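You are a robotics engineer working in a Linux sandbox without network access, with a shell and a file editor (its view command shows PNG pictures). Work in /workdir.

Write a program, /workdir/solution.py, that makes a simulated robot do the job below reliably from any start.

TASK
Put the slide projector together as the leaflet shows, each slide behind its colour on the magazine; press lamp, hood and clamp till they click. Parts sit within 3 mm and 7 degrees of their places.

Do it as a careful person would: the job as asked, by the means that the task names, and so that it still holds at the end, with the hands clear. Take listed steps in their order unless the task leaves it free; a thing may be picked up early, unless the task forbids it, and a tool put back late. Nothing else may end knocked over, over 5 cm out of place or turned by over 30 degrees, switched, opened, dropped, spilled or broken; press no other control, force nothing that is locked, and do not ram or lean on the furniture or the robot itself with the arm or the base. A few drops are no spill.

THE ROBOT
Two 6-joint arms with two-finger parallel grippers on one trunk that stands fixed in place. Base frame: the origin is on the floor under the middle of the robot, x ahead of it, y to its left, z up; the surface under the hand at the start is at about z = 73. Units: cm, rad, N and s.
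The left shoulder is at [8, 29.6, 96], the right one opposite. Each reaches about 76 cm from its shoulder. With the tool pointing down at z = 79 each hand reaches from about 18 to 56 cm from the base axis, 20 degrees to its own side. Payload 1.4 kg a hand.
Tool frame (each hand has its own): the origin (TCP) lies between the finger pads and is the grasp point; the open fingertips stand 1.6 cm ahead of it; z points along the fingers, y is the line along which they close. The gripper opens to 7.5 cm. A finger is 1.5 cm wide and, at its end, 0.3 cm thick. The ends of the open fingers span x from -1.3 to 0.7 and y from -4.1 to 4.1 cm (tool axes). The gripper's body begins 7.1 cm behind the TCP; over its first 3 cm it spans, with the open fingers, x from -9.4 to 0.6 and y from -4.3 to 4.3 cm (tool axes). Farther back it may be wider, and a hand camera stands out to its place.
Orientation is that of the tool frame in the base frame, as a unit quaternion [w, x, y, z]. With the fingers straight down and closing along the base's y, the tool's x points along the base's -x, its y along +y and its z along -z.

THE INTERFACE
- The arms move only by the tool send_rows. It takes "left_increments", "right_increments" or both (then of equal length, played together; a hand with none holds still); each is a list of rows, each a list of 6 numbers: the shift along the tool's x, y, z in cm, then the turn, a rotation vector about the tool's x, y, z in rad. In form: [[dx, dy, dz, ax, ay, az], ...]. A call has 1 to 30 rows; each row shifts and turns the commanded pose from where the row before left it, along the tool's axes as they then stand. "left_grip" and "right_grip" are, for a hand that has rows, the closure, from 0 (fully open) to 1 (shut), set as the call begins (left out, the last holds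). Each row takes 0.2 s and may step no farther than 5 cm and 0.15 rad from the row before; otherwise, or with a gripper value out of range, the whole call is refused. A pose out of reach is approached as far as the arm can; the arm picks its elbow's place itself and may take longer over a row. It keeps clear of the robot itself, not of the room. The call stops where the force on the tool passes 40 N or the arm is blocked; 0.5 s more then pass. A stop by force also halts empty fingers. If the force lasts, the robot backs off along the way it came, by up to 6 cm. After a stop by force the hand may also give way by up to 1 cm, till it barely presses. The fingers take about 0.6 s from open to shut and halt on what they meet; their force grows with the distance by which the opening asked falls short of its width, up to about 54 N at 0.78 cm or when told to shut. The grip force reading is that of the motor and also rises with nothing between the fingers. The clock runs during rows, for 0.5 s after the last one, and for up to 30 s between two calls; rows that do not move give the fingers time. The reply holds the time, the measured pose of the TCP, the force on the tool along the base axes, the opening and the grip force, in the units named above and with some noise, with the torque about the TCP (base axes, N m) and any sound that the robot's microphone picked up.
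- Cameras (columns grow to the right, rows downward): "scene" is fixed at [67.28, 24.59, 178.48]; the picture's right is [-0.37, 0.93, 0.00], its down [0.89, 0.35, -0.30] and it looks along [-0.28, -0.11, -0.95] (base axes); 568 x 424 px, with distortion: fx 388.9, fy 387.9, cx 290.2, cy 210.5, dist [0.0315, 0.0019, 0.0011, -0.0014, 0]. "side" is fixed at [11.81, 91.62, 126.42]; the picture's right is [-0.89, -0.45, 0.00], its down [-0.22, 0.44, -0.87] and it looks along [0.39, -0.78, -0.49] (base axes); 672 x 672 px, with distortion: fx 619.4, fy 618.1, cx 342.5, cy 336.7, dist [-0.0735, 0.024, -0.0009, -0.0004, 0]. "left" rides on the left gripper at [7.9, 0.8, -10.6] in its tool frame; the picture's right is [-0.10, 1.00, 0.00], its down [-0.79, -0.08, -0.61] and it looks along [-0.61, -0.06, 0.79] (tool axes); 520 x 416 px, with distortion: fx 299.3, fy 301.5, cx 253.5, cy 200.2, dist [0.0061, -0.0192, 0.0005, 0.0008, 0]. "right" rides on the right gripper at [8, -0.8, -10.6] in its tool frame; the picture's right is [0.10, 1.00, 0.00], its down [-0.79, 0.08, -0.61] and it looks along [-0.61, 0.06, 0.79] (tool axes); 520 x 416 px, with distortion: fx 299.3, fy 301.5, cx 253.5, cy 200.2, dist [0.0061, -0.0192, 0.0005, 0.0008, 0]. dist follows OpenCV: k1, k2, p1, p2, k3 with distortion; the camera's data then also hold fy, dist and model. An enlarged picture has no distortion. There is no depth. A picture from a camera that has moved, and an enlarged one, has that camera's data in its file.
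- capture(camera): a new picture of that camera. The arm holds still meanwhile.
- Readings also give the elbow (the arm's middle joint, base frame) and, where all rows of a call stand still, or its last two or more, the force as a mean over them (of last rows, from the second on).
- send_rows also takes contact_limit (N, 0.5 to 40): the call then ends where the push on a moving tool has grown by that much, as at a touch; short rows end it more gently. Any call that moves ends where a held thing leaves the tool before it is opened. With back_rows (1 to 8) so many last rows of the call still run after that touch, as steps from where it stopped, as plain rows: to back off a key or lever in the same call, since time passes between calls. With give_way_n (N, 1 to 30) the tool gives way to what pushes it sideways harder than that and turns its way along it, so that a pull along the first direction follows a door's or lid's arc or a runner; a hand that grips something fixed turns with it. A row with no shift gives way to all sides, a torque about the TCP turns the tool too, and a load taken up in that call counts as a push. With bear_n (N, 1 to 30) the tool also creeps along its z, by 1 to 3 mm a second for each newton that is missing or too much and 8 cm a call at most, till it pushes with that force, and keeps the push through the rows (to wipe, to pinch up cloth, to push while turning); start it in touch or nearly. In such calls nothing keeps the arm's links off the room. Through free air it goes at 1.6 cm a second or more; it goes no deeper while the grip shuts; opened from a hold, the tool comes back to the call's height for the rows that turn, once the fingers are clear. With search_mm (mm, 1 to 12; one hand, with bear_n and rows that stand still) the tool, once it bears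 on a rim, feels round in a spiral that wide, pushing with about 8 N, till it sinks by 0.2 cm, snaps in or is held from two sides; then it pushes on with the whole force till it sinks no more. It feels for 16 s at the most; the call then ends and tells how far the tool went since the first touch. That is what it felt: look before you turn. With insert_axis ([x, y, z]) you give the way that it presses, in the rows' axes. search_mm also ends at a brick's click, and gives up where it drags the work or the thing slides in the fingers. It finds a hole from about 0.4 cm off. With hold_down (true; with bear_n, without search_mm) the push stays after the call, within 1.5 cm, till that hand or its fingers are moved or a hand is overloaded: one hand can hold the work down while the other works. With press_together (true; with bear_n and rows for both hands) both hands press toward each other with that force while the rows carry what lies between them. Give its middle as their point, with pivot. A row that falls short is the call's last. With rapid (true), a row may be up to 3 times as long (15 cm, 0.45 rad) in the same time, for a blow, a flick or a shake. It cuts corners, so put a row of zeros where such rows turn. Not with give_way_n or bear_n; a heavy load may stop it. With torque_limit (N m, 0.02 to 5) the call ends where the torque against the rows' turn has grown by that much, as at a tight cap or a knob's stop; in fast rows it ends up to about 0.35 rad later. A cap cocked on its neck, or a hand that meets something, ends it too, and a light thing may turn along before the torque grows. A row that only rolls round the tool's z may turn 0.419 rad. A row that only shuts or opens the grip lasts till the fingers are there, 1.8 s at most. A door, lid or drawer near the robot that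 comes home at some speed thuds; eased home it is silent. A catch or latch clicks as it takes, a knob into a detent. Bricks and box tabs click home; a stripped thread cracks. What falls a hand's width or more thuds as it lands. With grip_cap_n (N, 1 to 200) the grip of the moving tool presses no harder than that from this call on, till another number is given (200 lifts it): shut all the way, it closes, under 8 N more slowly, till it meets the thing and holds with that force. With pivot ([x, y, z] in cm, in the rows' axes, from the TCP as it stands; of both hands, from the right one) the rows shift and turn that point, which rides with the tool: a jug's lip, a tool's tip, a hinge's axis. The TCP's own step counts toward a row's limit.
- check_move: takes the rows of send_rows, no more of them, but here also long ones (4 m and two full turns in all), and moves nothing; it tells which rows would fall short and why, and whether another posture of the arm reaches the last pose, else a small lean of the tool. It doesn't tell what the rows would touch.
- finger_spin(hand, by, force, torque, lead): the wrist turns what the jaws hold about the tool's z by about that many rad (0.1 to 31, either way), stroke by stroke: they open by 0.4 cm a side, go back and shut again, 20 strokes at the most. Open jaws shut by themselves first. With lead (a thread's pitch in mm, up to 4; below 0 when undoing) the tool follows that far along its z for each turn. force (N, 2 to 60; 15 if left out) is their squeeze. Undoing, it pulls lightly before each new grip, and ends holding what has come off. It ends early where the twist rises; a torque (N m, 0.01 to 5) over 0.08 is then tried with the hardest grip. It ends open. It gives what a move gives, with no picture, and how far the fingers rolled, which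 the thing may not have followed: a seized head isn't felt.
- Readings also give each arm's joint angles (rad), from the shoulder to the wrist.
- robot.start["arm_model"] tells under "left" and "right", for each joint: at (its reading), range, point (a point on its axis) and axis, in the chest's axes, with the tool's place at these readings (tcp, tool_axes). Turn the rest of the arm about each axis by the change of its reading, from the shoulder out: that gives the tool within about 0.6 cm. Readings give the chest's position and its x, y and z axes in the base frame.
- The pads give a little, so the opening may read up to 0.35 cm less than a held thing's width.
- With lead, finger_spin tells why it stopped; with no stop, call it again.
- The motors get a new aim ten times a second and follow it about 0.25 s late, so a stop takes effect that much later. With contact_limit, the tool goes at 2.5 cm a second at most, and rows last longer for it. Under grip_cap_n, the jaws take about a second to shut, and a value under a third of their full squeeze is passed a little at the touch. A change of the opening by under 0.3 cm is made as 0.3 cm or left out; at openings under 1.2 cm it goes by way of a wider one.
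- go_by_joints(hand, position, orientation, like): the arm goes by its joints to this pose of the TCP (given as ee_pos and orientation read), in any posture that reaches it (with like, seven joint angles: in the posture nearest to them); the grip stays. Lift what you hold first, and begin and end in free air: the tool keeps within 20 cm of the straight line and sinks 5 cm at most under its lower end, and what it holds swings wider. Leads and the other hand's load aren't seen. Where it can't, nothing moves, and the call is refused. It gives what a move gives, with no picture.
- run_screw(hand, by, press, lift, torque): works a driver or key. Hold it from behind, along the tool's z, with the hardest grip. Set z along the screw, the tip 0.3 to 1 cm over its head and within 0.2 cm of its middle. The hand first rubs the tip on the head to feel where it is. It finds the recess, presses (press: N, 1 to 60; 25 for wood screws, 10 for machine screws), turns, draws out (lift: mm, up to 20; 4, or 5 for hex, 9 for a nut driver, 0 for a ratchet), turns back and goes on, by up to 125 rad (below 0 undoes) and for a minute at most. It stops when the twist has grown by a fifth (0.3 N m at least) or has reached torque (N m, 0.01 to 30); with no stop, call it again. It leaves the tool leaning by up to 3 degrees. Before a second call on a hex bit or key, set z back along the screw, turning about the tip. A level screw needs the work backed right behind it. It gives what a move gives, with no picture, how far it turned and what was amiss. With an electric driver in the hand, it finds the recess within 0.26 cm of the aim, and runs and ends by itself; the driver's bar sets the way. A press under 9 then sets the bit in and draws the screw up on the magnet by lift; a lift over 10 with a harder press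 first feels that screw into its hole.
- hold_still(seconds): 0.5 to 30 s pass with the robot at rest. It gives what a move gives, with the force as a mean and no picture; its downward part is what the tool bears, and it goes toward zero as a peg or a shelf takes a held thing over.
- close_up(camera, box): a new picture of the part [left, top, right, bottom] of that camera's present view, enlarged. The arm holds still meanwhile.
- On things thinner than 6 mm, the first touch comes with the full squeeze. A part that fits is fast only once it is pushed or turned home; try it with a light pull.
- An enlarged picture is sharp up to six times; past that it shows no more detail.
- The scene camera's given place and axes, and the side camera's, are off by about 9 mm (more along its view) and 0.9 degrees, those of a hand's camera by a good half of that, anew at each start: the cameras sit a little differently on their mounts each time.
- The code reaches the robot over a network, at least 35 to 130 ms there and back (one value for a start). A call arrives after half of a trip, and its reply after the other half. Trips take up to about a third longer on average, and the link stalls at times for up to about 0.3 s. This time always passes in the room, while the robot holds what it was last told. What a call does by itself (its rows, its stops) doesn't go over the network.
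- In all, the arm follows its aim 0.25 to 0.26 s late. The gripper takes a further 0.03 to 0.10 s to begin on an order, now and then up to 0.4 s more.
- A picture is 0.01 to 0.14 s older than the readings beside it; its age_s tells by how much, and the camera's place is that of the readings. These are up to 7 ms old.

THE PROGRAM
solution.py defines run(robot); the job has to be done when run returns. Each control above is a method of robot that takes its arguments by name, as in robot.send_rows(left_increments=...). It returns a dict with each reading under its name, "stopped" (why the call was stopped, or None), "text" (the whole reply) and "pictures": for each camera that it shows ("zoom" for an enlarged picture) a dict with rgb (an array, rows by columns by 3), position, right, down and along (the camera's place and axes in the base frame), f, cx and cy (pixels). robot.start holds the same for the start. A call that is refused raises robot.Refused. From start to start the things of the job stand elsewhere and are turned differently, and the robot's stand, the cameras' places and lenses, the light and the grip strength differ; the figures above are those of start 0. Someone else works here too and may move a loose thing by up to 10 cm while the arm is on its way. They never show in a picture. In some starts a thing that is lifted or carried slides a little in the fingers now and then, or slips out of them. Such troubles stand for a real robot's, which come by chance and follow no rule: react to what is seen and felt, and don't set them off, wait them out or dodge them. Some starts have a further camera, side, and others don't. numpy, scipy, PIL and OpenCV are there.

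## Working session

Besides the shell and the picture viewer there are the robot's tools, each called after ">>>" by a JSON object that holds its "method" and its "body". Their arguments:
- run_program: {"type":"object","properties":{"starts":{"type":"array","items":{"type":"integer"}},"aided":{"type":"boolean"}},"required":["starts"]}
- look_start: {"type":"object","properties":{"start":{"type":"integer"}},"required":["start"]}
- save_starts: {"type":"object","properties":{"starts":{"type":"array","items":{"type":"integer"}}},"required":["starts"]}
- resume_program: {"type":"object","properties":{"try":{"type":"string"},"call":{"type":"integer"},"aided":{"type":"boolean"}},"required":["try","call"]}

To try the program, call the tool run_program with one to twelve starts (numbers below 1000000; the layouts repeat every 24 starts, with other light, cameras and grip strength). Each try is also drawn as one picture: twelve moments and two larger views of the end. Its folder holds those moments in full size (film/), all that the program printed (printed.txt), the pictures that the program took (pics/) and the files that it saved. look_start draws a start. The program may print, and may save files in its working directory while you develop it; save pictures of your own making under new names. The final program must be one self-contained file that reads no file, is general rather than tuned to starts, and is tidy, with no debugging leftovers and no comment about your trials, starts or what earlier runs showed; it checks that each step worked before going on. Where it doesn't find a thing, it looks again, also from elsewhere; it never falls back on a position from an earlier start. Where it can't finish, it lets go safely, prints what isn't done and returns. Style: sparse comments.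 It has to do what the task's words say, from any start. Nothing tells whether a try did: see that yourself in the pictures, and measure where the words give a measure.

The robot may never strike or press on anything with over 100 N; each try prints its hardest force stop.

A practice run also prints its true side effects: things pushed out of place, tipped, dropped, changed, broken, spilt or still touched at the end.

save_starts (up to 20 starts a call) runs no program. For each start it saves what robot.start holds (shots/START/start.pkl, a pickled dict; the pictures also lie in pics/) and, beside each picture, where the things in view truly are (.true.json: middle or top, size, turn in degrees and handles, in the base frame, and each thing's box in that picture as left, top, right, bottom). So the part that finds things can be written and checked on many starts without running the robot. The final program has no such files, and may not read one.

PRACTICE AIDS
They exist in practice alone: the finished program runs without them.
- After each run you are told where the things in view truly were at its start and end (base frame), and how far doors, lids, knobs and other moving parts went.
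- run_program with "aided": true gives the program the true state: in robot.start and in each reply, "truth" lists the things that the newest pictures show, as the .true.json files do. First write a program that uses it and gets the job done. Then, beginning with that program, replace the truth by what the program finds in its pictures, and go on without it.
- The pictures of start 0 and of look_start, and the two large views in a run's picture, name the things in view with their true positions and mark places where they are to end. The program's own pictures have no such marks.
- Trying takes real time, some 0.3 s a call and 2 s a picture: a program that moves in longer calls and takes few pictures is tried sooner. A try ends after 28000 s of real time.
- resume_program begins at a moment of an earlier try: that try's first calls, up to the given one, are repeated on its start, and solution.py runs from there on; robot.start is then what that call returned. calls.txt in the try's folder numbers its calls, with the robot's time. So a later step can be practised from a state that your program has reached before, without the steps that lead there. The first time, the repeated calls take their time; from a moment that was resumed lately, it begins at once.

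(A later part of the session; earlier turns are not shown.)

```bash
cd /workdir && cat src/job.py | head -420
```

```text
class Seat:
    """Where a part belongs on its holder, the heights over it at which to stop and look, and where to press it."""

    def __init__(self, holder, place, stops, catch=None):
        self.holder, self.pose, self.stops, self.catch = holder, shift(place), stops, catch


def plate_seat(slot_name):
    return Seat('projector', (SLOTS[slot_name][0], AXIS_Y, AXIS_Z), (2.5,))


SEATS = {
    'lamp': Seat('projector', (SOCKET_X, AXIS_Y, DECK), (1.9,), catch=(0, 0, 6.0)),
    'mirror': plate_seat('mirror'), 'condenser 1': plate_seat('rear'), 'condenser 2': plate_seat('front'), 'filter': plate_seat('filter'),
    'hood': Seat('projector', (HOOD_X, AXIS_Y, DECK), (6.6, 1.2), catch=(0, 0, 8.56)),
    'lens': Seat('projector', (CRADLE_X + LENS_OFFSET, AXIS_Y, AXIS_Z), (2.4,)),
    'clamp': Seat('projector', (CRADLE_X, AXIS_Y, 5.25), (2.6,), catch=(0, 0, 3.77)),
    'magazine': Seat('projector', (*WELL, DECK), (1.2,))}
UNDER_HOOD = list(SEATS)[:5]
WEIGHTS = {'hood': 1.3, 'lens': 1.0, 'magazine': 0.5, 'lamp': 0.3}
PRESSES = [(9, 0), (13, 0), (17, 0.06), *product((21, 29), (0.06, 0.13, 0.2, 0.27))]
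GRIP, TRIES = 30, 16
SEARCH = [(0, 0), (0, 0), *circle(0.13, n=4)[[0, 2, 1, 3]], *circle(0.25, n=6)[[1, 4, 2, 5, 0, 3]]]


class Hands(Body):
    """Takes parts, sets them in and presses them home."""

    def __init__(self, robot):
        super().__init__(robot)
        self.failed, self.heeded, self.shoves, self.firm = [], set(), 0, True

    def post_witness(self, worker, point, poses):
        """Sets the other hand where its camera sees a point from the side; returns that arm if it could."""
        arm, world = self.other(worker), self.world
        busy = np.array([worker.skeleton(q) for q in [worker.q, *worker.solve(np.array(poses))[0]]])
        own = unit((point - apply(poses[-1], worker.mount[:3, 3])) * [1, 1, 0])
        scene = [(finger_model(round(worker.opening, 2)), poses[-1]), *world.scene([self.load(worker)])]
        targets = point + np.array(list(product((-1.5, 1.5), (-1.5, 1.5), (0, 1.5))))

        def cost(eye, T):
            if gap(arm.skeleton(arm.solve(T)[0]), busy) < 19:
                return np.inf
            return 3 * self.hidden(eye, targets, scene) + (unit((point - eye) * [1, 1, 0]) @ own) ** 2 + 0.5 * (apart(T, arm.pose)[0] > 12)

        T, least = self.vantage(arm, point, (28, 38, 50), (40, 55), cost)
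        if self.sees(arm, point) and cost(arm.camera.pose[:3, 3], arm.pose) < least + 0.3:
            return arm
        return arm if self.visit(arm, T, least) else None

    def heed(self, thing):
        """Raises, once for each, if the last view missed some large thing other than this one."""
        for other in set(self.world.missed) - self.heeded - {thing}:
            self.heeded.add(other)
            raise Trouble(f'the {other.name} is not where it was')

    def approach(self, thing, plan):
        """Brings a hand over a thing and plans again on what it sees there, shunning grasps that have failed."""
        grasps = grasps_of(thing.kind)
        bias = np.zeros((2, len(grasps.poses)))
        for name, a, T in self.failed:
            bias[a] += 1.5 * (name == thing.name) * (np.abs(grasps.poses - T)[:, :3] < [0.4, 0.4, 0.4, 1.0]).all((1, 2))
        move = plan(bias)
        for _ in range(3):
            arm = self.arms[move.a] if np.isfinite(move.cost) else None
            if arm:
                bias[move.a, move.g] -= 0.5
                self.hover(thing, move)
            if not any(f.good or (f.fair and (n or thing.parent)) for n, f in enumerate(islice(self.views_of(thing), 2))):
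                raise Lost(thing)
            move = plan(bias)
            if np.isfinite(move.cost) and self.arms[move.a] is arm:
                return move
            if not np.isfinite(move.cost) and not arm:
                break
        raise Trouble(f'there is no way to take the {thing.name}')

    def hover(self, thing, move):
        """Brings a hand to the top of its way down to a grasp; returns that way."""
        arm, (T, opening) = self.arms[move.a], move.first.tool(move.a, move.g)
        way = self.clear_above(arm, raised(T, BACK_OFF * way_out(T)), opening)[::-1]
        self.failed.append((thing.name, move.a, move.first.grasps.poses[move.g]))
        distance, angle = apart(arm.pose, way[0])
        if distance > 2 or angle > 0.15:
            self.travel(arm, way[0], max(opening, 4.0))
        self.failed.pop()
        return way

    def close_on(self, thing, move, force):
        """Goes down on a thing and shuts the fingers; returns the tool's pose in the thing's frame."""
        arm, station = self.arms[move.a], move.first
        (T, opening), width = station.tool(move.a, move.g), station.grasps.widths[move.g]
        way, skew, before = way_out(T), station.skews[station.best[move.a, move.g]], thing.pose
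        down = self.hover(thing, move)
        self.failed.append((thing.name, move.a, station.grasps.poses[move.g]))
        self.move(arm, [*down, raised(T, 2.8 * way)], steady=True, opening=opening)
        result = self.inspect(arm, thing)
        if result.count > 60 and result.support < 0.25:
            raise Lost(thing)
        self.heed(thing)
        change = thing.pose @ inv(before)
        if thing.kind in ROUND:
            change = shift(thing.centre) @ frame(Rot.align_vectors(*[P[:3, :3] @ ROUND[thing.kind] for P in (thing.pose, before)])[0].as_matrix()) @ shift(-apply(before, thing.model.centre))
        if apart(change @ T, T)[0] > 1.2:
            raise Shifted(f'the {thing.name} has moved')
        T = change @ T
        self.move(arm, [raised(T, 2.2 * way), T], 0.4, steady=True, lag=0.6)
        if apart(arm.pose, T)[0] > 0.22:
            self.move(arm, [T], steady=True, lag=0.6)
        if apart(arm.pose, T)[0] > 0.45:
            raise Trouble(f'the fingers met something at the {thing.name}')
        if (apply(T, HULL)[:, 2] - self.world.level(T[:3, 3])).min() < 0.15:
            self.feel(arm, raised(T, -0.3 * EZ))
        self.grip(arm, 0, grip_cap_n=force)
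        for _ in range(3):
            if skew and arm.opening > width + 0.1:
                self.grip(arm, min(arm.opening + 0.6, 7.5))
                self.grip(arm, 0)
        if not -0.5 < arm.opening - width < (1.5 if skew else 0.04 if thing.parent and width < 1 else 0.3) or arm.opening < 0.5 * width:
            self.grip(arm, min(max(opening, arm.opening + 0.6), 7.5))
            raise Trouble(f'the fingers did not close on the {thing.name}')
        self.failed.pop()
        off = inv(arm.pose) @ T
        return station.grasps.poses[move.g] @ inv(shift(off[0, 3], 0, off[2, 3]) @ turn(EY, rotvec(off)[1]))

    def pick(self, thing, move):
        """Takes and lifts a part; tells whether it lies square in the fingers."""
        arm, skew = self.arms[move.a], move.first.skews[move.first.best[move.a, move.g]]
        grasp, holder = self.close_on(thing, move, GRIP), thing.parent
        pose, excess = arm.pose @ inv(grasp), max(arm.opening + 0.05 - move.first.grasps.widths[move.g], 0)
        tips, rest = apply(arm.pose, [0, 0, 0.7]), np.clip(excess / 2.2, 0, abs(skew))
        pose = shift(tips) @ turn(EZ, -np.sign(skew) * rest) @ shift(-tips) @ pose
        cov = both(arm.pose) @ spread([0.1, 0.03, 0.1], [1.2, 2, 1.2]) @ both(arm.pose).T + spread([0.3, 0.3, 0.1], [2, 2, 2 + 30 * rest]) * bool(skew)
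        self.world.put(thing.name, pose, carry(tips, pose[:3, 3]) @ cov @ carry(tips, pose[:3, 3]).T, arm)
        arm.width, arm.aim, start = arm.opening, bent(arm, arm.aim, -WEIGHTS.get(thing.kind, 0) * EZ), arm.pose
        self.move(arm, [raised(start, 2.2 * EZ)], 0.8)
        if holder and holder not in self.heeded:
            result = self.world.measure(self.look(arm, thing.centre, 9), arm.camera, holder)
            if result.count > 100 and result.support < 0.25:
                self.heeded.add(holder)
                self.move(arm, [start], 0.4)
                self.open_and_leave(arm, thing, holder)
                raise Trouble(f'the {thing.name} takes the {holder.name} along')
        self.move(arm, self.clear_above(arm, arm.pose, arm.opening))
        return excess < 0.3

    def shove(self, thing, stroke):
        """Pushes or draws a part along with the fingertips; it then has to be found anew."""
        arm, (T, opening), last = self.arms[stroke.a], stroke.first.tool(stroke.a, 0), unit(stroke.way[-1] - stroke.way[-2])
        self.move(arm, [*self.hover(thing, stroke), raised(T, 0.8 * bool(stroke.force) * EZ)], steady=True, opening=opening)
        aims = [pushing(arm, raised(T, way), stroke.force * (0.4 * way.any() * last - EZ)) for way in stroke.way]
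        self.send(arm, paced([arm.aim, arm.reading(T), *aims], 0.45))
        self.relax(arm)
        thing.local, T = stroke.second.pose, raised(arm.pose, EZ if stroke.force else -1.5 * last)
        self.move(arm, [T, *self.clear_above(arm, arm.true(within_reach(arm, raised(T, 4 * EZ))), opening)], 0.8)
        self.world.forget(thing)

    def set_in(self, arm, thing, move, slack):
        """Lowers a held part into a station under the eye of both cameras, feeling about if it meets a rim."""
        world, station, holder = self.world, move.second, move.second.holder
        pose = station.poses[station.best[move.a, move.g]]
        relative = inv(holder.pose) @ pose if holder else pose
        target = lambda: holder.pose @ relative if holder else relative
        tool = lambda height, aside=(0, 0): raised(target(), [*aside, height]) @ inv(thing.local)
        height = lambda: thing.pose[2, 3] - target()[2, 3]
        stage = self.clear_above(arm, tool(station.stops[0] + 1), arm.opening)
        self.travel(arm, stage[-1])
        witness = self.post_witness(arm, apply(target(), thing.model.centre) + station.stops[-1] * EZ, stage[::-1] + [tool(0)])

        def watch():
            since = world.looks
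            unseen = lambda: holder and max(t.seen for t in (holder, *world.riders(holder.parent or holder))) <= since
            for eye in (arm, witness) if witness else (arm,):
                self.inspect(eye, thing, (thing.centre + apply(target(), thing.model.centre)) / 2)
                if eye is arm:
                    self.heed(thing)
            if not witness or unseen():
                self.inspect_from_above(thing)
            if unseen():
                self.firm &= holder not in self.heeded
                self.heeded.add(holder)
                raise Trouble(f'the {holder.name} is not where it was')
            if clearance(tool(0), hand_at(arm.opening), TIGHT - 0.2, world.scene([thing]))[0] < 0 or arm.solve(tool(0))[1] < 0:
                raise Shifted(f'the {thing.name} has slid in the fingers')
            if not holder and clearance(raised(target(), 0.7 * EZ), thing.model.skin(0.8), 0.25, world.scene([thing]))[0] < 0:
                raise Shifted(f'the place for the {thing.name} is no longer free')

        def sink(rim, floor, aside):
            step = np.clip(arm.read[2, 3] - pushing(arm, arm.pose, -4 * EZ)[2, 3], 0.9, 1.5)
            while True:
                self.feel(arm, tool(max(rim - step, floor - 0.5), aside))
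                if floor + slack < height() > rim - step + 0.4:
                    self.bear(arm, tool(height(), aside), 5.0)
                if height() < floor + slack or height() > rim - 0.25:
                    return height() < floor + slack
                rim = height()

        watch()
        self.move(arm, self.clear_above(arm, tool(station.stops[0] + 1), arm.opening)[::-1], 2.0)
        for stop, floor in zip(station.stops, [*station.stops[1:], 0]):
            for aside in SEARCH if holder else SEARCH[:1]:
                self.move(arm, [raised(arm.pose, max(stop - height(), 0) * EZ), tool(stop, aside)], 0.8, steady=True)
                watch()
                for _ in range(3):
                    if np.linalg.norm((thing.pose @ inv(thing.local) - tool(stop, aside))[:2, 3]) > (0.09 if holder else 0.3):
                        self.move(arm, [tool(stop, aside)], steady=True)
                if sink(stop - 0.5, floor, aside) or not holder:
                    break
            else:
                raise Misfit(f'the {thing.name} does not go in')
        return target()

    def open_and_leave(self, arm, thing=None, holder=None):
        arm.aim = bent(arm, arm.aim, WEIGHTS.get(thing and thing.kind, 0) * EZ)
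        self.relax(arm)
        self.grip(arm, min(arm.opening + 0.1 + 2 * DROP_GAP, 7.5))
        if thing:
            lever = carry(thing.centre, thing.pose[:3, 3])
            self.world.hand_over(thing, holder, lever @ spread(0.1, 2) @ lever.T)
        T = raised(arm.pose, BACK_OFF * way_out(arm.pose))
        self.feel(arm, raised(arm.pose, 1.8 * way_out(arm.pose)))
        self.move(arm, self.clear_above(arm, T, arm.opening))

    def press(self, thing, catch):
        """Presses a part home with shut fingertips, harder and harder and at last rocking it; tells whether it clicked."""
        point = lambda: apply(thing.pose, catch)
        T = np.array([on_tips(np.zeros(3), [heading(arm, point())], np.arange(0, 53, 7.5), range(-105, 106, 15)) for arm in self.arms])
        cost = np.array([ease(arm, raised(P, point()), 3) + 2 * np.arccos(-0.999 * P[:, 2, 2]) + 0.01 * gap(arm.pose[:3, 3], point()) for arm, P in zip(self.arms, T)])
        cost[clearance(raised(T, point() + 0.3 * EZ), hand_at(0), ROOM, self.world.scene([thing])).reshape(2, -1) <= 0] = np.inf
        if not np.isfinite(cost.min()):
            raise Trouble(f'there is no way to press the {thing.name}')
        arm, T = self.arms[cheapest(cost)[0]], T[cheapest(cost)]
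        tool, clicks = lambda height: raised(T, point() + height * EZ), self.clicks
        self.travel(arm, self.clear_above(arm, tool(2), 3.0)[-1], 3.0)
        self.inspect(arm, thing)
        self.move(arm, [tool(2), tool(0.6)], steady=True, opening=0)
        self.inspect(arm, thing)
        self.move(arm, [tool(0.5)], steady=True)
        with suppress(Trouble):
            self.send(arm, paced([arm.aim, arm.reading(tool(0)), pushing(arm, tool(0), -4 * EZ, inv(T)[:3, 3])], 0.3))
            for force, slant in PRESSES:
                if self.clicks == clicks and arm.force[2] < 34:
                    here = raised(tool(0), np.clip((arm.pose - tool(0))[:3, 3], [-0.4, -0.4, -2], [0.4, 0.4, 2]))
                    ways = [(0, 0), *circle(slant, n=12)[np.arange(13) % 12], (0, 0)]
                    self.send(arm, paced([arm.aim, *[pushing(arm, here, force * np.array([x, y, -1]), inv(T)[:3, 3]) for x, y in ways]], 0.7))
        self.relax(arm)
        self.move(arm, [tool(1.5), *self.clear_above(arm, tool(3), 3.0)], opening=3.0)
        return self.clicks > clicks

    def withdraw(self, arm):
        """Takes a hand up and out of whatever it is near."""
        with suppress(Trouble):
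            if self.room(arm, [arm.pose], arm.opening)[0] < SAFE:
                way = 2.5 * EZ if self.load(arm) else BACK_OFF * way_out(arm.pose)
                self.relax(arm)
                self.move(arm, self.clear_above(arm, arm.true(within_reach(arm, raised(arm.pose, way))), arm.opening), 0.8)


class Job(Hands):
    """Works through the leaflet's steps, checking each."""

    def __init__(self, robot):
        super().__init__(robot)
        self.seats, self.done, self.clicked, self.pulls = dict(SEATS), [], set(), 0

    def survey(self):
        self.world.take_stock(self.overview(), self.done)

    def keep_bearings(self):
        """Learns an arm's errors anew when its camera keeps seeing large things where they should not be."""
        for arm in self.arms:
            if arm.camera.surprises > 2.8 and not self.load(arm):
                self.survey()
                self.get_bearings(arm)

    def locate(self, name):
        world = self.world
        if name not in world.things:
            self.survey()
        if name not in world.things and not self.search(name, world.last_seen.get(name, np.array([50, 0, TOP]))):
            raise Stuck(f'the {name} is nowhere to be seen')
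        return world[name]

    def goal(self, thing):
        seat = self.seats[thing.name]
        holder = self.world[seat.holder]
        poses = [holder.pose @ seat.pose @ S for S in ALIKE[thing.kind]]
        if thing.kind in ('mirror', 'filter', *LABELS):
            extra = [0.5 * (S[0, 0] < 0) + 3 * (S[2, 2] < 0.5) * (thing.pose[2, 2] > 0.9) for S in ALIKE[thing.kind]]
        else:
            extra = [0.1 * apart(T, thing.pose)[1] for T in poses]
        return Station(thing.kind, poses, DROP_GAP, extra, holder, seat.stops)

    def bring_near(self, *helps):
        """Pulls the projector by its gate to where the hands can work on it."""
        world, projector = self.world, self.world['projector']
        step = plan_pull(world, self.done, *helps) if helps or self.pulls < 4 else None
        if step is None or not np.isfinite(plan_haul(world, step, 0).cost):
            return
        self.pulls += 1
        end = projector.pose[:3, 3] + step
        move = self.approach(projector, lambda bias: plan_haul(world, step, bias))
        if np.linalg.norm(projector.pose[:3, 3] + step - end) > 1:
            return
        arm = self.arms[move.a]
        self.close_on(projector, move, 50)
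        # Pulled off its middle, the projector turns in the fingers; the wrist turns against that.
        start, force = arm.pose, 10.0
        way = np.array([*step, 0, 0, -0.004 * np.cross(start[:3, 3] - projector.centre, step)[2]])
        with suppress(Trouble):
            self.send(arm, paced([arm.aim, *[pushing(arm, moved(start, s * way), force * unit(step)) for s in np.linspace(0, 1, 6)]], 0.7))
            while (rest := (step - (arm.pose - start)[:3, 3]) @ unit(step)) > 0.8 and force < 32 and -arm.force @ unit(step) < 22:
                force += np.clip(2.5 * rest, 1.5, 5)
                self.send(arm, paced([arm.aim, pushing(arm, moved(start, way), force * unit(step))], 0.7))
        projector.local, slipped = raised(projector.pose, (arm.pose - start)[:3, 3] * [1, 1, 0]), arm.opening < 0.4
        world.filter.loosen(projector, spread([0.6, 0.6, 0], [0, 0, 4]))
        self.open_and_leave(arm)
        if slipped or sum(f.good for f in islice(self.views_of(projector), 2)) < 2:
            self.survey()

    def deliver(self, thing):
        """Takes a held part to its seat, or to a rest from which it can be taken better."""
        arm, seat, goal = thing.parent, self.seats[thing.name], self.goal(thing)
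        self.inspect(arm, thing)
        move = plan_place(self.world, thing, goal, self.firm)
        if not np.isfinite(move.cost):
            raise Stuck(f'there is no way to put the {thing.name} down')
        clicks = self.clicks
        pose = self.set_in(arm, thing, move, 0.7 if seat.catch and move.second is goal else 0.3)
        self.open_and_leave(arm, thing, move.second.holder)
        if move.second.holder:
            lever = carry(apply(pose, thing.model.centre), pose[:3, 3])
            play = spread([0.06, 0.06, 0.2 if seat.catch else 0.06], 1.5) if move.second is goal else spread([0.2, 0.2, 0.06], 5)
            self.world.put(thing.name, pose, lever @ play @ lever.T, move.second.holder)
        if self.clicks > clicks and move.second is goal:
            self.clicked.add(thing.name)

    def misfit(self, thing):
        """How far a part is from its seat: sideways and upward in cm, and in angle."""
        seat = self.seats[thing.name]
        goal = self.world[seat.holder].pose @ seat.pose
        off = thing.centre - apply(goal, thing.model.centre)
        angle = min(apart(thing.pose, goal @ S)[1] for S in ALIKE[thing.kind])
        if thing.kind in ROUND:
            angle = np.arccos(np.clip((thing.pose[:3, :3] @ ROUND[thing.kind]) @ goal[:3, :3] @ ROUND[thing.kind], -1, 1))
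        return np.array([np.linalg.norm(off[:2]), off[2], np.degrees(angle)])

    def in_seat(self, thing, proud):
        """Looks at a part until two views show it in its seat, or all the views there are have been tried."""
        within = lambda: (self.misfit(thing) < [0.3, 0.3 + proud, 7]).all()
        if self.misfit(thing)[0] > 1.0:
            return False
        fits = []
        for result in self.views_of(thing):
            fits.append(result)
            if sum(f.fair for f in fits) >= 2 - (len(fits) > 2) and within():
                return True
        if not any(f.fair for f in fits):
            raise Lost(thing)
        return within()

    def secure(self, thing):
        """Tells whether a part sits as it should, pressing it home if it has a catch."""
        catch = self.seats[thing.name].catch
        if catch and thing.name not in self.clicked:
            if not self.in_seat(thing, 0.6):
                return False
            if not any(self.press(thing, catch) for _ in range(2)):
                return False
            self.clicked.add(thing.name)
        return self.in_seat(thing, 0)

    def advance(self, name):
        """One step toward seating a part; true once it has been seen in its seat."""
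        thing = self.locate(name)
        if not isinstance(thing.parent, Arm):
            if self.secure(thing):
                return True
            self.bring_near()
            thing, plan = self.locate(name), lambda bias: plan_pick(self.world, thing, self.goal(thing), bias, self.shoves)
            if not np.isfinite(plan(0).cost):
                self.bring_near(lambda: np.isfinite(plan(0).cost))
            move = self.approach(thing, plan)
            if isinstance(move, Stroke):
                self.shoves += 1
                return self.shove(thing, move)
            self.clicked.discard(name)
            self.firm = self.pick(thing, move)
        self.deliver(thing)
        return False

    def persist(self, step, failure, tries=TRIES):
        """Repeats a step until it reports success, recovering from what goes wrong."""
        self.heeded, self.shoves = set(), 0
        for _ in range(tries):
            try:
                self.keep_bearings()
                if step():
                    return
            except Trouble as trouble:
                print(trouble)
                self.recover(trouble)
        raise Stuck(failure)

    def fit_part(self, name):
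        self.persist(lambda: self.advance(name), f'the {name} could not be fitted')
        self.done.append(name)

    def recover(self, trouble):
        for arm in self.arms:
            self.withdraw(arm)
        if isinstance(trouble, Lost) and trouble.thing.name != 'projector':
            self.world.forget(trouble.thing)
            self.world.refuted.append((trouble.thing.name, trouble.thing.centre))
        elif isinstance(trouble, (Misfit, NoWay)) and any(map(self.load, self.arms)):
            self.firm = False
        elif not isinstance(trouble, Shifted):
            with suppress(Trouble):
```

```bash
cd /workdir && sed -n 420,500p src/job.py; cat src/act.py
```

```text
            with suppress(Trouble):
                self.survey()

    def read_labels(self):
        """Gives each slide the slot behind the label of its colour."""
        magazine, costs = self.world['magazine'], np.zeros((len(SLIDE_SLOTS), len(LABELS)))
        spots = lambda xs, z: apply(magazine.pose, [[(x + d, -2.85, z + d) for d in (-0.2, 0, 0.2)] for x in xs])
        expected = np.array([SHADES[PAINTS[c]] - SHADES[PAINTS['beige']] for c in LABELS])
        eyes, read = [], np.zeros(len(SLIDE_SLOTS), bool)
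        for _ in range(4):
            labels, scene = spots(SLIDE_SLOTS, 1.6), self.world.scene()
            cost = lambda eye, T: 4 * (unit(eye - labels[3, 1]) @ magazine.pose[:3, 1]) + 4 * self.hidden(eye, labels[:, 1], scene) + sum(gap(eye, e) < 10 for e in eyes)
            if not (arm := self.go_and_see(labels[3, 1], (22, 32, 45), (35, 50, 60), cost)):
                continue
            view = self.look(arm, labels[3, 1], 8)
            eyes.append(view.eye)
            if self.world.observe(view, arm.camera, magazine).good:
                colour = lambda P: np.median(shades(sample(view.rgb, view.project(P))), -2)
                seen = colour(spots(SLIDE_SLOTS, 1.6)) - colour(apply(magazine.pose, [(x, -2.85, 1.6) for x in SLIDE_SLOTS[1:] - 0.75]))
                clear = np.array([not self.hidden(view.eye, P, self.world.scene(hands=True)) for P in spots(SLIDE_SLOTS, 1.6)])
                costs += clear[:, None] * np.linalg.norm((seen[:, None] - expected) * [0.5, 1, 1], axis=2)
                read |= clear
            slots, colours = linear_sum_assignment(costs)
            if read.all() and (colours == costs.argmin(1)).all():
                break
        if read.sum() < len(read) - 1:
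            raise Trouble('the labels are not all in sight')
        self.seats |= {LABELS[c]: Seat('magazine', (SLIDE_SLOTS[k], 0, 2.875), (2.7,)) for k, c in zip(slots, colours)}
        return True

    def assemble(self):
        self.locate('projector')
        for arm in self.arms:
            with suppress(Trouble):
                self.get_bearings(arm)
        for name in SEATS:
            self.fit_part(name)
        self.persist(self.read_labels, 'the labels cannot be read', 4)
        for name in list(self.seats)[len(SEATS):]:
            self.fit_part(name)
        for name in list(self.seats)[len(UNDER_HOOD):]:
            self.done.remove(name)
            self.fit_part(name)

    def finish(self):
        """Puts down whatever is still held and takes the hands away."""
        for arm in self.arms:
            if thing := self.load(arm):
                with suppress(Trouble):
                    move = plan_rest(self.world, thing)
                    if np.isfinite(move.cost):
                        self.set_in(arm, thing, move, 0.3)
                with suppress(Trouble):
                    drop = apply(thing.pose, thing.model.points)[:, 2].min() - self.world.level(thing.centre)
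                    self.move(arm, [raised(arm.pose, -max(drop, 0.1) * EZ)], 0.5, contact_limit=8)
                with suppress(Trouble):
                    self.open_and_leave(arm, thing)
            self.withdraw(arm)
            with suppress(Trouble):
                self.park(arm)


def run(robot):
    job = Job(robot)
    try:
        job.assemble()
    except (Stuck, Trouble) as reason:
        print(reason)
    finally:
        job.finish()
        left = [name for name in (*SEATS, *LABELS) if name not in job.done]
        print('Not done: ' + ', '.join(left) if left else 'The projector is put together.')


SIGHT = np.radians(29)
SAFE, CEILING = 1.4, TOP + 10.5
STICK = np.array([3.5, 6, -8, 4, 2.5, 2.5]) / 1000
PADS = (0, 0, 0.7)
STIFFNESS = np.array([80, 80, 80, 20, 10, 10]) * 100.0


class Trouble(Exception):
    """A step went otherwise than planned."""


class NoWay(Trouble):
    """An arm cannot get to a pose."""


class Misfit(Trouble):
    """A part does not go in as it is held."""


class Shifted(Trouble):
    """A part has been seen elsewhere than the plan took it to be."""


class Lost(Trouble):
    def __init__(self, thing):
        super().__init__(f'the {thing.name} is not where it was')
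        self.thing = thing


class Stuck(Exception):
    """The job cannot go on."""


def between(A, B, share):
    return frame(A[:3, :3] @ rot(rotvec(A[:3, :3].T @ B[:3, :3]), share), A[:3, 3] + share * (B[:3, 3] - A[:3, 3]))


def apart(A, B):
    d = difference(A, B)
    return np.linalg.norm(d[:3]), np.linalg.norm(d[3:])


def paced(poses, speed):
    """Evenly spaced poses along a chain, closer at both ends."""
    lengths = np.array([max(d, 28 * a) for d, a in map(apart, poses, poses[1:])]) + 1e-6
    marks, total = np.concatenate([[0], np.cumsum(lengths)]), lengths.sum()
    out, at = [], 0.0
    while at < total - 1e-9:
        at = min(at + min(speed, 0.8 + 0.5 * at, 0.5 + 0.4 * (total - at)), total)
        k = min(np.searchsorted(marks, at), len(lengths)) - 1
        out.append(between(poses[k], poses[k + 1], (at - marks[k]) / lengths[k]))
    return out


def shaken(arm, aims, sizes):
    """Aims with a slight wobble that keeps the joints from sticking."""
    phase = np.pi / 2 * (np.arange(len(aims))[:, None] + [0.5, 1.5, 1.5, 1.5, 0.5, 0.5])
    wobble = np.sign(np.sin(phase)) * STICK * np.reshape(sizes, (-1, 1))
    return [arm.kin.forward(q) for q in arm.kin.solve(np.array(aims))[0] + wobble]


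def bent(arm, reading, force, point=PADS):
    """Where a force on a point of the tool takes the soft joints."""
    q = arm.kin.solve(reading)[0]
    axes, points, _ = arm.axes(q + arm.error[:6])
    levers = apply(arm.kin.forward(q + arm.error[:6]), point) - points
    return arm.kin.forward(q + np.cross(axes, levers) @ (force @ arm.stand[:3, :3]) / STIFFNESS)


def pushing(arm, T, force, point=PADS):
    """The aim that makes a tool which is held at a pose push with a given force."""
    return bent(arm, arm.reading(T), force, point)


def aimed(arm, point, yaw, zenith, distance):
    R = leaning(yaw, zenith - SIGHT)
    return frame(R, point - R @ (arm.mount[:3, 3] + distance * np.array([-np.sin(SIGHT), 0, np.cos(SIGHT)])))


def within_reach(arm, T):
    for _ in range(4):
        q, spare, _ = arm.solve(T)
        if spare < 0.5:
            T = raised(T, (0.55 - spare) * 1.2 * unit(arm.kin.base - apply(T, arm.kin.wrist)) * [1, 1, 0])
    return np.clip(arm.solve(T)[0], arm.kin.range[:, 0] + 0.03, arm.kin.range[:, 1] - 0.03)


def gap(A, B):
    return np.linalg.norm(A.reshape(-1, 1, 3) - B.reshape(-1, 3), axis=-1).min()


class Body:
    """Moves the arms clear of all that is known, and looks through the cameras."""

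    def __init__(self, robot):
        self.robot, self.world = robot, World(robot.start)
        self.arms, self.clicks, self.barred = self.world.arms, 0, []

    def call(self, name, **arguments):
        try:
            reply = getattr(self.robot, name)(**arguments)
        except self.robot.Refused as refusal:
            raise Trouble(f'a move was refused: {refusal}') from refusal
        for arm in self.arms:
            self.world.follow(arm, arm.take(reply))
        self.clicks += bool(re.search(r'heard:.*(snap|click)', reply['text']))
        return reply

    def send(self, arm, aims, opening=None, **options):
        """Commands poses, one a row, and keeps track of the last."""
        if opening is not None:
            options[arm.side + '_grip'] = float(np.clip(1 - opening / 7.5, 0, 1))
        for k in range(0, len(aims), 30):
            chain = [arm.aim, *aims[k:k + 30]]
            rows = [[*S[:3, 3].tolist(), *rotvec(S).tolist()] for S in (inv(A) @ B for A, B in zip(chain, chain[1:]))]
            reply = self.call('send_rows', **{arm.side + '_increments': rows}, **options)
            arm.aim, stopped, short = chain[-1], reply['stopped'], 'out of reach' in reply['text']
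            if stopped or short:
                arm.aim, arm.rests = arm.read, 0
            if (load := self.load(arm)) and opening is None and arm.opening < 0.6 * arm.width:
                self.world.forget(load)
                raise Trouble(f'the {load.name} slipped out of the fingers')
            if stopped:
                raise Trouble(f'the {arm.side} arm was stopped: {stopped}')
            if short:
                self.barred.append(aims[-1][:3, 3])
                raise NoWay(f'the {arm.side} arm fell short')

    def grip(self, arm, opening, **options):
        self.send(arm, [arm.aim] * 2, opening, **options)

    def move(self, arm, poses, speed=1.5, steady=False, lag=3.0, **options):
        """Moves through free air; a steady move ends in a dying wobble, and learns how far the tool rests off its aim, up to lag."""
        aims = paced([arm.aim, *map(arm.reading, poses)], speed)
        if steady:
            aims += shaken(arm, aims[-1:] * 13, [*np.linspace(1.9, 0.7, 12), 0])
        self.send(arm, aims, **options)
        off = apart(arm.aim, arm.read)[0]
        if steady and off < lag:
            arm.rests = 1 + arm.rests * (off < 0.6)
            arm.aim = between(arm.aim, arm.read, max(1 / arm.rests, 0.3))
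        elif off > 2.0:
            self.relax(arm)
            arm.aim, arm.rests = arm.read, 0
            raise Trouble(f'the {arm.side} arm was held up')

    def feel(self, arm, T):
        """Moves slowly, wobbling, toward a pose that may lie beyond a touch."""
        aims = paced([arm.aim, arm.reading(T)], 0.18)
        self.send(arm, shaken(arm, aims + aims[-1:] * 4, [1.1] * len(aims) + [1.1, 1.1, 0.8, 0]))

    def bear(self, arm, T, force):
        """Pushes straight down, wobbling, so that a bevel can draw a part in."""
        aims = paced([arm.aim, pushing(arm, T, -force * EZ)], 0.3)
        self.send(arm, shaken(arm, aims + aims[-1:] * 8, [1.3] * (len(aims) + 6) + [0.8, 0]))

    def relax(self, arm):
        self.send(arm, paced([arm.aim, arm.read], 1.5))

    def load(self, arm):
        return next((t for t in self.world.things.values() if t.parent is arm), None)

    def outline(self, arm, opening):
        """Points on a hand and its load, with the room that each needs."""
        load, points, room = self.load(arm), hand_at(opening), np.minimum(ROOM, 0.7)
        skin = apply(load.local, load.model.skin(0.8)) if load else np.zeros((0, 3))
        return np.vstack([points, skin]), np.concatenate([room, np.zeros(len(skin))])

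    def room(self, arm, poses, opening):
        return clearance(np.array(poses), *self.outline(arm, opening), self.world.scene([self.load(arm)]), NEAR)

    def clear_above(self, arm, T, opening):
        """Poses from T up to where there is room enough to travel."""
        poses = [arm.true(within_reach(arm, raised(T, h * EZ))) if h else T for h in np.arange(0, 17, 1.5)]
        low = np.array([apply(P, self.outline(arm, opening)[0])[:, 2].min() for P in poses])
        return poses[:np.argmax(np.minimum(self.room(arm, poses, opening), SAFE + 0.2) + 0.1 * np.minimum(low, CEILING)) + 1]

    def route(self, arm, end, opening):
        """Joint angles along the lowest arch to a pose that leaves room all the way."""
        q0, q1 = arm.q, arm.solve(end)[0]
        count = int(max(np.abs(q1 - q0).max() / 0.08, apart(arm.pose, end)[0] / 2)) + 2
        line = [arm.true(q) for q in np.linspace(q0, q1, count)]
        low, high = sorted((line[0][2, 3], line[-1][2, 3]))
        ends, best = self.room(arm, [line[0], line[-1]], opening), None
        for level in (low, high, *(high + np.array([2, 4, 7, 10, 14, 20]))):
            heights = lambda T: np.arange(T[2, 3], level, 1.5)
            poses = [(line[0], z) for z in heights(line[0])] + [(T, max(T[2, 3], level)) for T in line] + [(line[-1], z) for z in heights(line[-1])[::-1]]
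            way = [within_reach(arm, raised(T, (z - T[2, 3]) * EZ)) for T, z in poses]
            room = self.room(arm, [arm.true(q) for q in way], opening)
            short = (np.minimum(SAFE, np.minimum(*[e + 0.3 * np.arange(len(way))[::s] for e, s in zip(ends - 0.25, (1, -1))])) - room).max()
            if best is None or short < best[0]:
                best = short, way
            if short <= 0:
                break
        if best[0] > SAFE - 0.3:
            raise NoWay(f'the {arm.side} arm has no free way')
        return best[1]

    def other(self, arm):
        return self.arms[arm is self.arms[0]]

    def travel(self, arm, end, opening=None):
        width = arm.opening if opening is None else opening
        way, other = self.route(arm, end, max(width, arm.opening)), self.other(arm)
        if gap(np.array([arm.skeleton(q) for q in way[::2] + way[-1:]]), other.skeleton(other.q)) < 16:
            self.park(other)
        self.move(arm, [*map(arm.true, way[1:-1]), end], 2.5 if self.load(arm) else 3.9, opening=opening)

    def park(self, arm):
        side = np.sign(arm.kin.base[1])
        T = frame(leaning(0), [42, 33 * side, 90]) if self.load(arm) else frame(leaning(1.3 * side, 0.25), [14, 60 * side, 101])
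        if apart(arm.pose, T)[0] > 6:
            self.move(arm, [arm.true(q) for q in self.route(arm, T, arm.opening)[1:]], 3.9)

    def visit(self, arm, T, cost):
        """Takes an empty hand to a vantage; tells whether it got there."""
        with suppress(NoWay):
            if np.isfinite(cost):
                self.travel(arm, T, 7.5)
                return True
        return False

    def zoom(self, camera, corner, size):
        return self.robot.close_up(camera=camera, box=[int(v) for v in (*corner, *(corner + size))])['pictures']['zoom']

    def picture(self, arm, corner, size):
        picture = self.zoom(arm.side, corner, size)
        self.world.follow(arm, pose_of(picture) @ inv(arm.mount))
        return View(picture, arm.camera.pose)

    def look(self, arm, point, radius):
        """A picture by a hand's camera that takes in a ball about a point."""
        lens, Q = arm.lens, apply(inv(arm.camera.pose), point)
        half = lens['size'] / 2 * np.clip(2 * radius * lens['f'] / Q[2] / lens['size'][1], 0.2, 0.8)
        middle = np.clip(Q[:2] / Q[2] * lens['f'] + [lens['cx'], lens['cy']], half, lens['size'] * [1, 0.81] - half)
        return self.picture(arm, middle - half, 2 * half)

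    def sees(self, arm, point):
        Q = apply(inv(arm.camera.pose), point)
        return 8 < Q[2] < 70 and abs(Q[0]) < 0.65 * Q[2] and -0.45 < Q[1] / Q[2] < 0.35

    def vantage(self, arm, point, distances, zeniths, extra):
        """The handiest pose from which a hand's camera sees a point, and its cost."""
        yaws = heading(arm, point) + np.radians(np.arange(-90, 91, 15))
        ways = np.array(list(product(yaws, np.radians([*zeniths, 64, 73]), [*distances, 58])))
        T = np.array([aimed(arm, point, *way) for way in ways])
        cost = ease(arm, T, 0) + 1.5 * (ways[:, 1:] > [1.1, 55]).sum(1) + 0.01 * np.linalg.norm(T[:, :3, 3] - arm.pose[:3, 3], axis=1)
        cost += sum(2.0 * (np.linalg.norm(T[:, :3, 3] - P, axis=1) < 8) for P in self.barred)
        k = np.flatnonzero(np.isfinite(cost))
        if len(k):
            cost[k] += np.where(self.room(arm, T[k], 7.5) > SAFE, [extra(apply(P, arm.mount[:3, 3]), P) for P in T[k]], np.inf)
        return T[cost.argmin()], cost.min()

    def go_and_see(self, *wishes):
        """Sends the empty hand with the best vantage there; returns its arm if it arrives."""
        T, cost, arm = min(((*self.vantage(arm, *wishes), arm) for arm in self.arms if not self.load(arm)), key=lambda choice: choice[1])
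        return arm if self.visit(arm, T, cost) else None

    def overview(self):
        """The whole table in one sharp picture from the camera overhead."""
        for arm in self.arms:
            self.park(arm)
        wide = self.robot.capture(camera='scene')['pictures']['scene']
        view = View(wide, self.world.overhead.pose)
        table = np.array([[x, y, TOP + 1] for x in np.arange(24, 86, 2.0) for y in np.arange(-58, 72, 2.0)])
        uv = view.project(table)
        uv = uv[view.holds(uv, 0)]
        size = (view.size * view.f / np.median(view.depth(table)) / 9.5).astype(int)
        spaced = lambda values, k: np.clip(np.linspace(values.min(), values.max() - size[k], int(np.ptp(values) / (size[k] - 3)) + 1), 0, view.size[k] - size[k]).astype(int)
        corners = [(x, y) for y in spaced(uv[:, 1], 1) for x in spaced(uv[(uv[:, 1] >= y) & (uv[:, 1] <= y + size[1]), 0], 0)]
        return Survey(View(stitch(wide, [self.zoom('scene', corner, size) for corner in corners]), view.pose))

    def find_fingers(self, arm):
        """Learns how the camera sits on the hand from the open fingers."""
        world, view = self.world, self.picture(arm, arm.lens['size'] * [0.25, 0.31], 0.48 * arm.lens['size'])
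        result = fit(view, finger_model(round(arm.opening, 2)), arm.pose, 2 * world.filter.doubt(world.seen_from(arm.camera, arm)) + BLUR)
        if result.support > 0.45:
            world.absorb(view, arm.camera, arm, result)
        return result.support > 0.45

    def get_bearings(self, arm):
        """Learns the errors of an arm afresh from views of the projector and of the tray on its side."""
        world = self.world
        world.unlearn(arm)
        known = arm.opening > 7 and self.find_fingers(arm)
        trays = sorted((t for t in world.things.values() if 'tray' in t.name), key=lambda t: reach_to(arm, t.centre))
        for thing, swing in [(world['projector'], 0), (world['projector'], 60), *[(tray, -45) for tray in trays[:1]]]:
            wish = heading(arm, thing.centre) - np.sign(arm.kin.base[1]) * np.radians(swing)
            T, cost = self.vantage(arm, thing.centre, [33], (30, 40, 50), lambda eye, T: 2 * abs(wrap(np.arctan2(-T[1, 0], -T[0, 0]) - wish)))
            if self.visit(arm, T, cost):
                known = known or self.find_fingers(arm)
                if not swing:
                    self.inspect_from_above(thing)
                world.observe(self.look(arm, thing.centre, 16), arm.camera)

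    def inspect(self, arm, thing, point=None):
        view = self.look(arm, thing.centre if point is None else point, min(thing.model.radius, 11) + 3.5)
        return self.world.observe(view, arm.camera, thing)

    def inspect_from_above(self, thing):
        wide = View(self.robot.start['pictures']['scene'], self.world.overhead.pose)
        size = wide.size * 30 * wide.f / wide.depth(thing.centre) / wide.size[1]
        corner = np.clip(wide.project(thing.centre) - size / 2, 0, wide.size - size)
        return self.world.observe(View(self.zoom('scene', corner, size), wide.pose), self.world.overhead, thing)

    def hidden(self, eye, targets, scene):
        return (cast(eye, unit(targets - eye), scene)[0] < np.linalg.norm(targets - eye, axis=1) - 0.7).mean()

    def views_of(self, thing):
        """Fits of a thing: from where the hands are, from other sides, and from overhead."""
        eyes = []
        for arm in sorted(self.arms, key=lambda arm: np.linalg.norm(arm.pose[:3, 3] - thing.centre)):
            if self.sees(arm, thing.centre):
                eyes.append(arm.camera.pose[:3, 3])
                yield self.inspect(arm, thing)
        for _ in range(3):
            targets, scene = apply(thing.pose, thing.model.skin(2.0)), self.world.scene([thing])
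            cost = lambda eye, T: 3 * self.hidden(eye, targets, scene) + sum(max(unit(eye - thing.centre) @ unit(e - thing.centre), 0) ** 6 for e in eyes)
            if arm := self.go_and_see(thing.centre, (22, 32, 45), (20, 35, 50), cost):
                eyes.append(arm.camera.pose[:3, 3])
                yield self.inspect(arm, thing)
        yield self.inspect_from_above(thing)

    def search(self, name, hint):
        """Looks for a thing with the hands' cameras, beginning near a hint."""
        spots = [np.array([x, y, TOP]) for x in (34, 50, 66) for y in range(-40, 61, 20)]
        for point in [np.array([*hint[:2], TOP])] * 2 + sorted(spots, key=lambda P: np.linalg.norm(P - hint)):
            fresh = lambda eye, T: 2 * (gap(eye, np.array([arm.camera.pose[:3, 3] for arm in self.arms])) < 15)
            if arm := self.go_and_see(point, (30, 38), (10, 25, 40), fresh):
                view = self.look(arm, point, 16)
                self.world.observe(view, arm.camera)
                survey = Survey(view)
                for model, pose in self.world.scene(hands=True):
                    if not any(model is MODELS[tray] for tray in ('optics tray', 'slide tray')):
                        survey.take(model, pose, 0 if model is MODELS['projector'] else -1)
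                if self.world.discover(survey, arm.camera, name, 0.45):
                    return True
        return False
```

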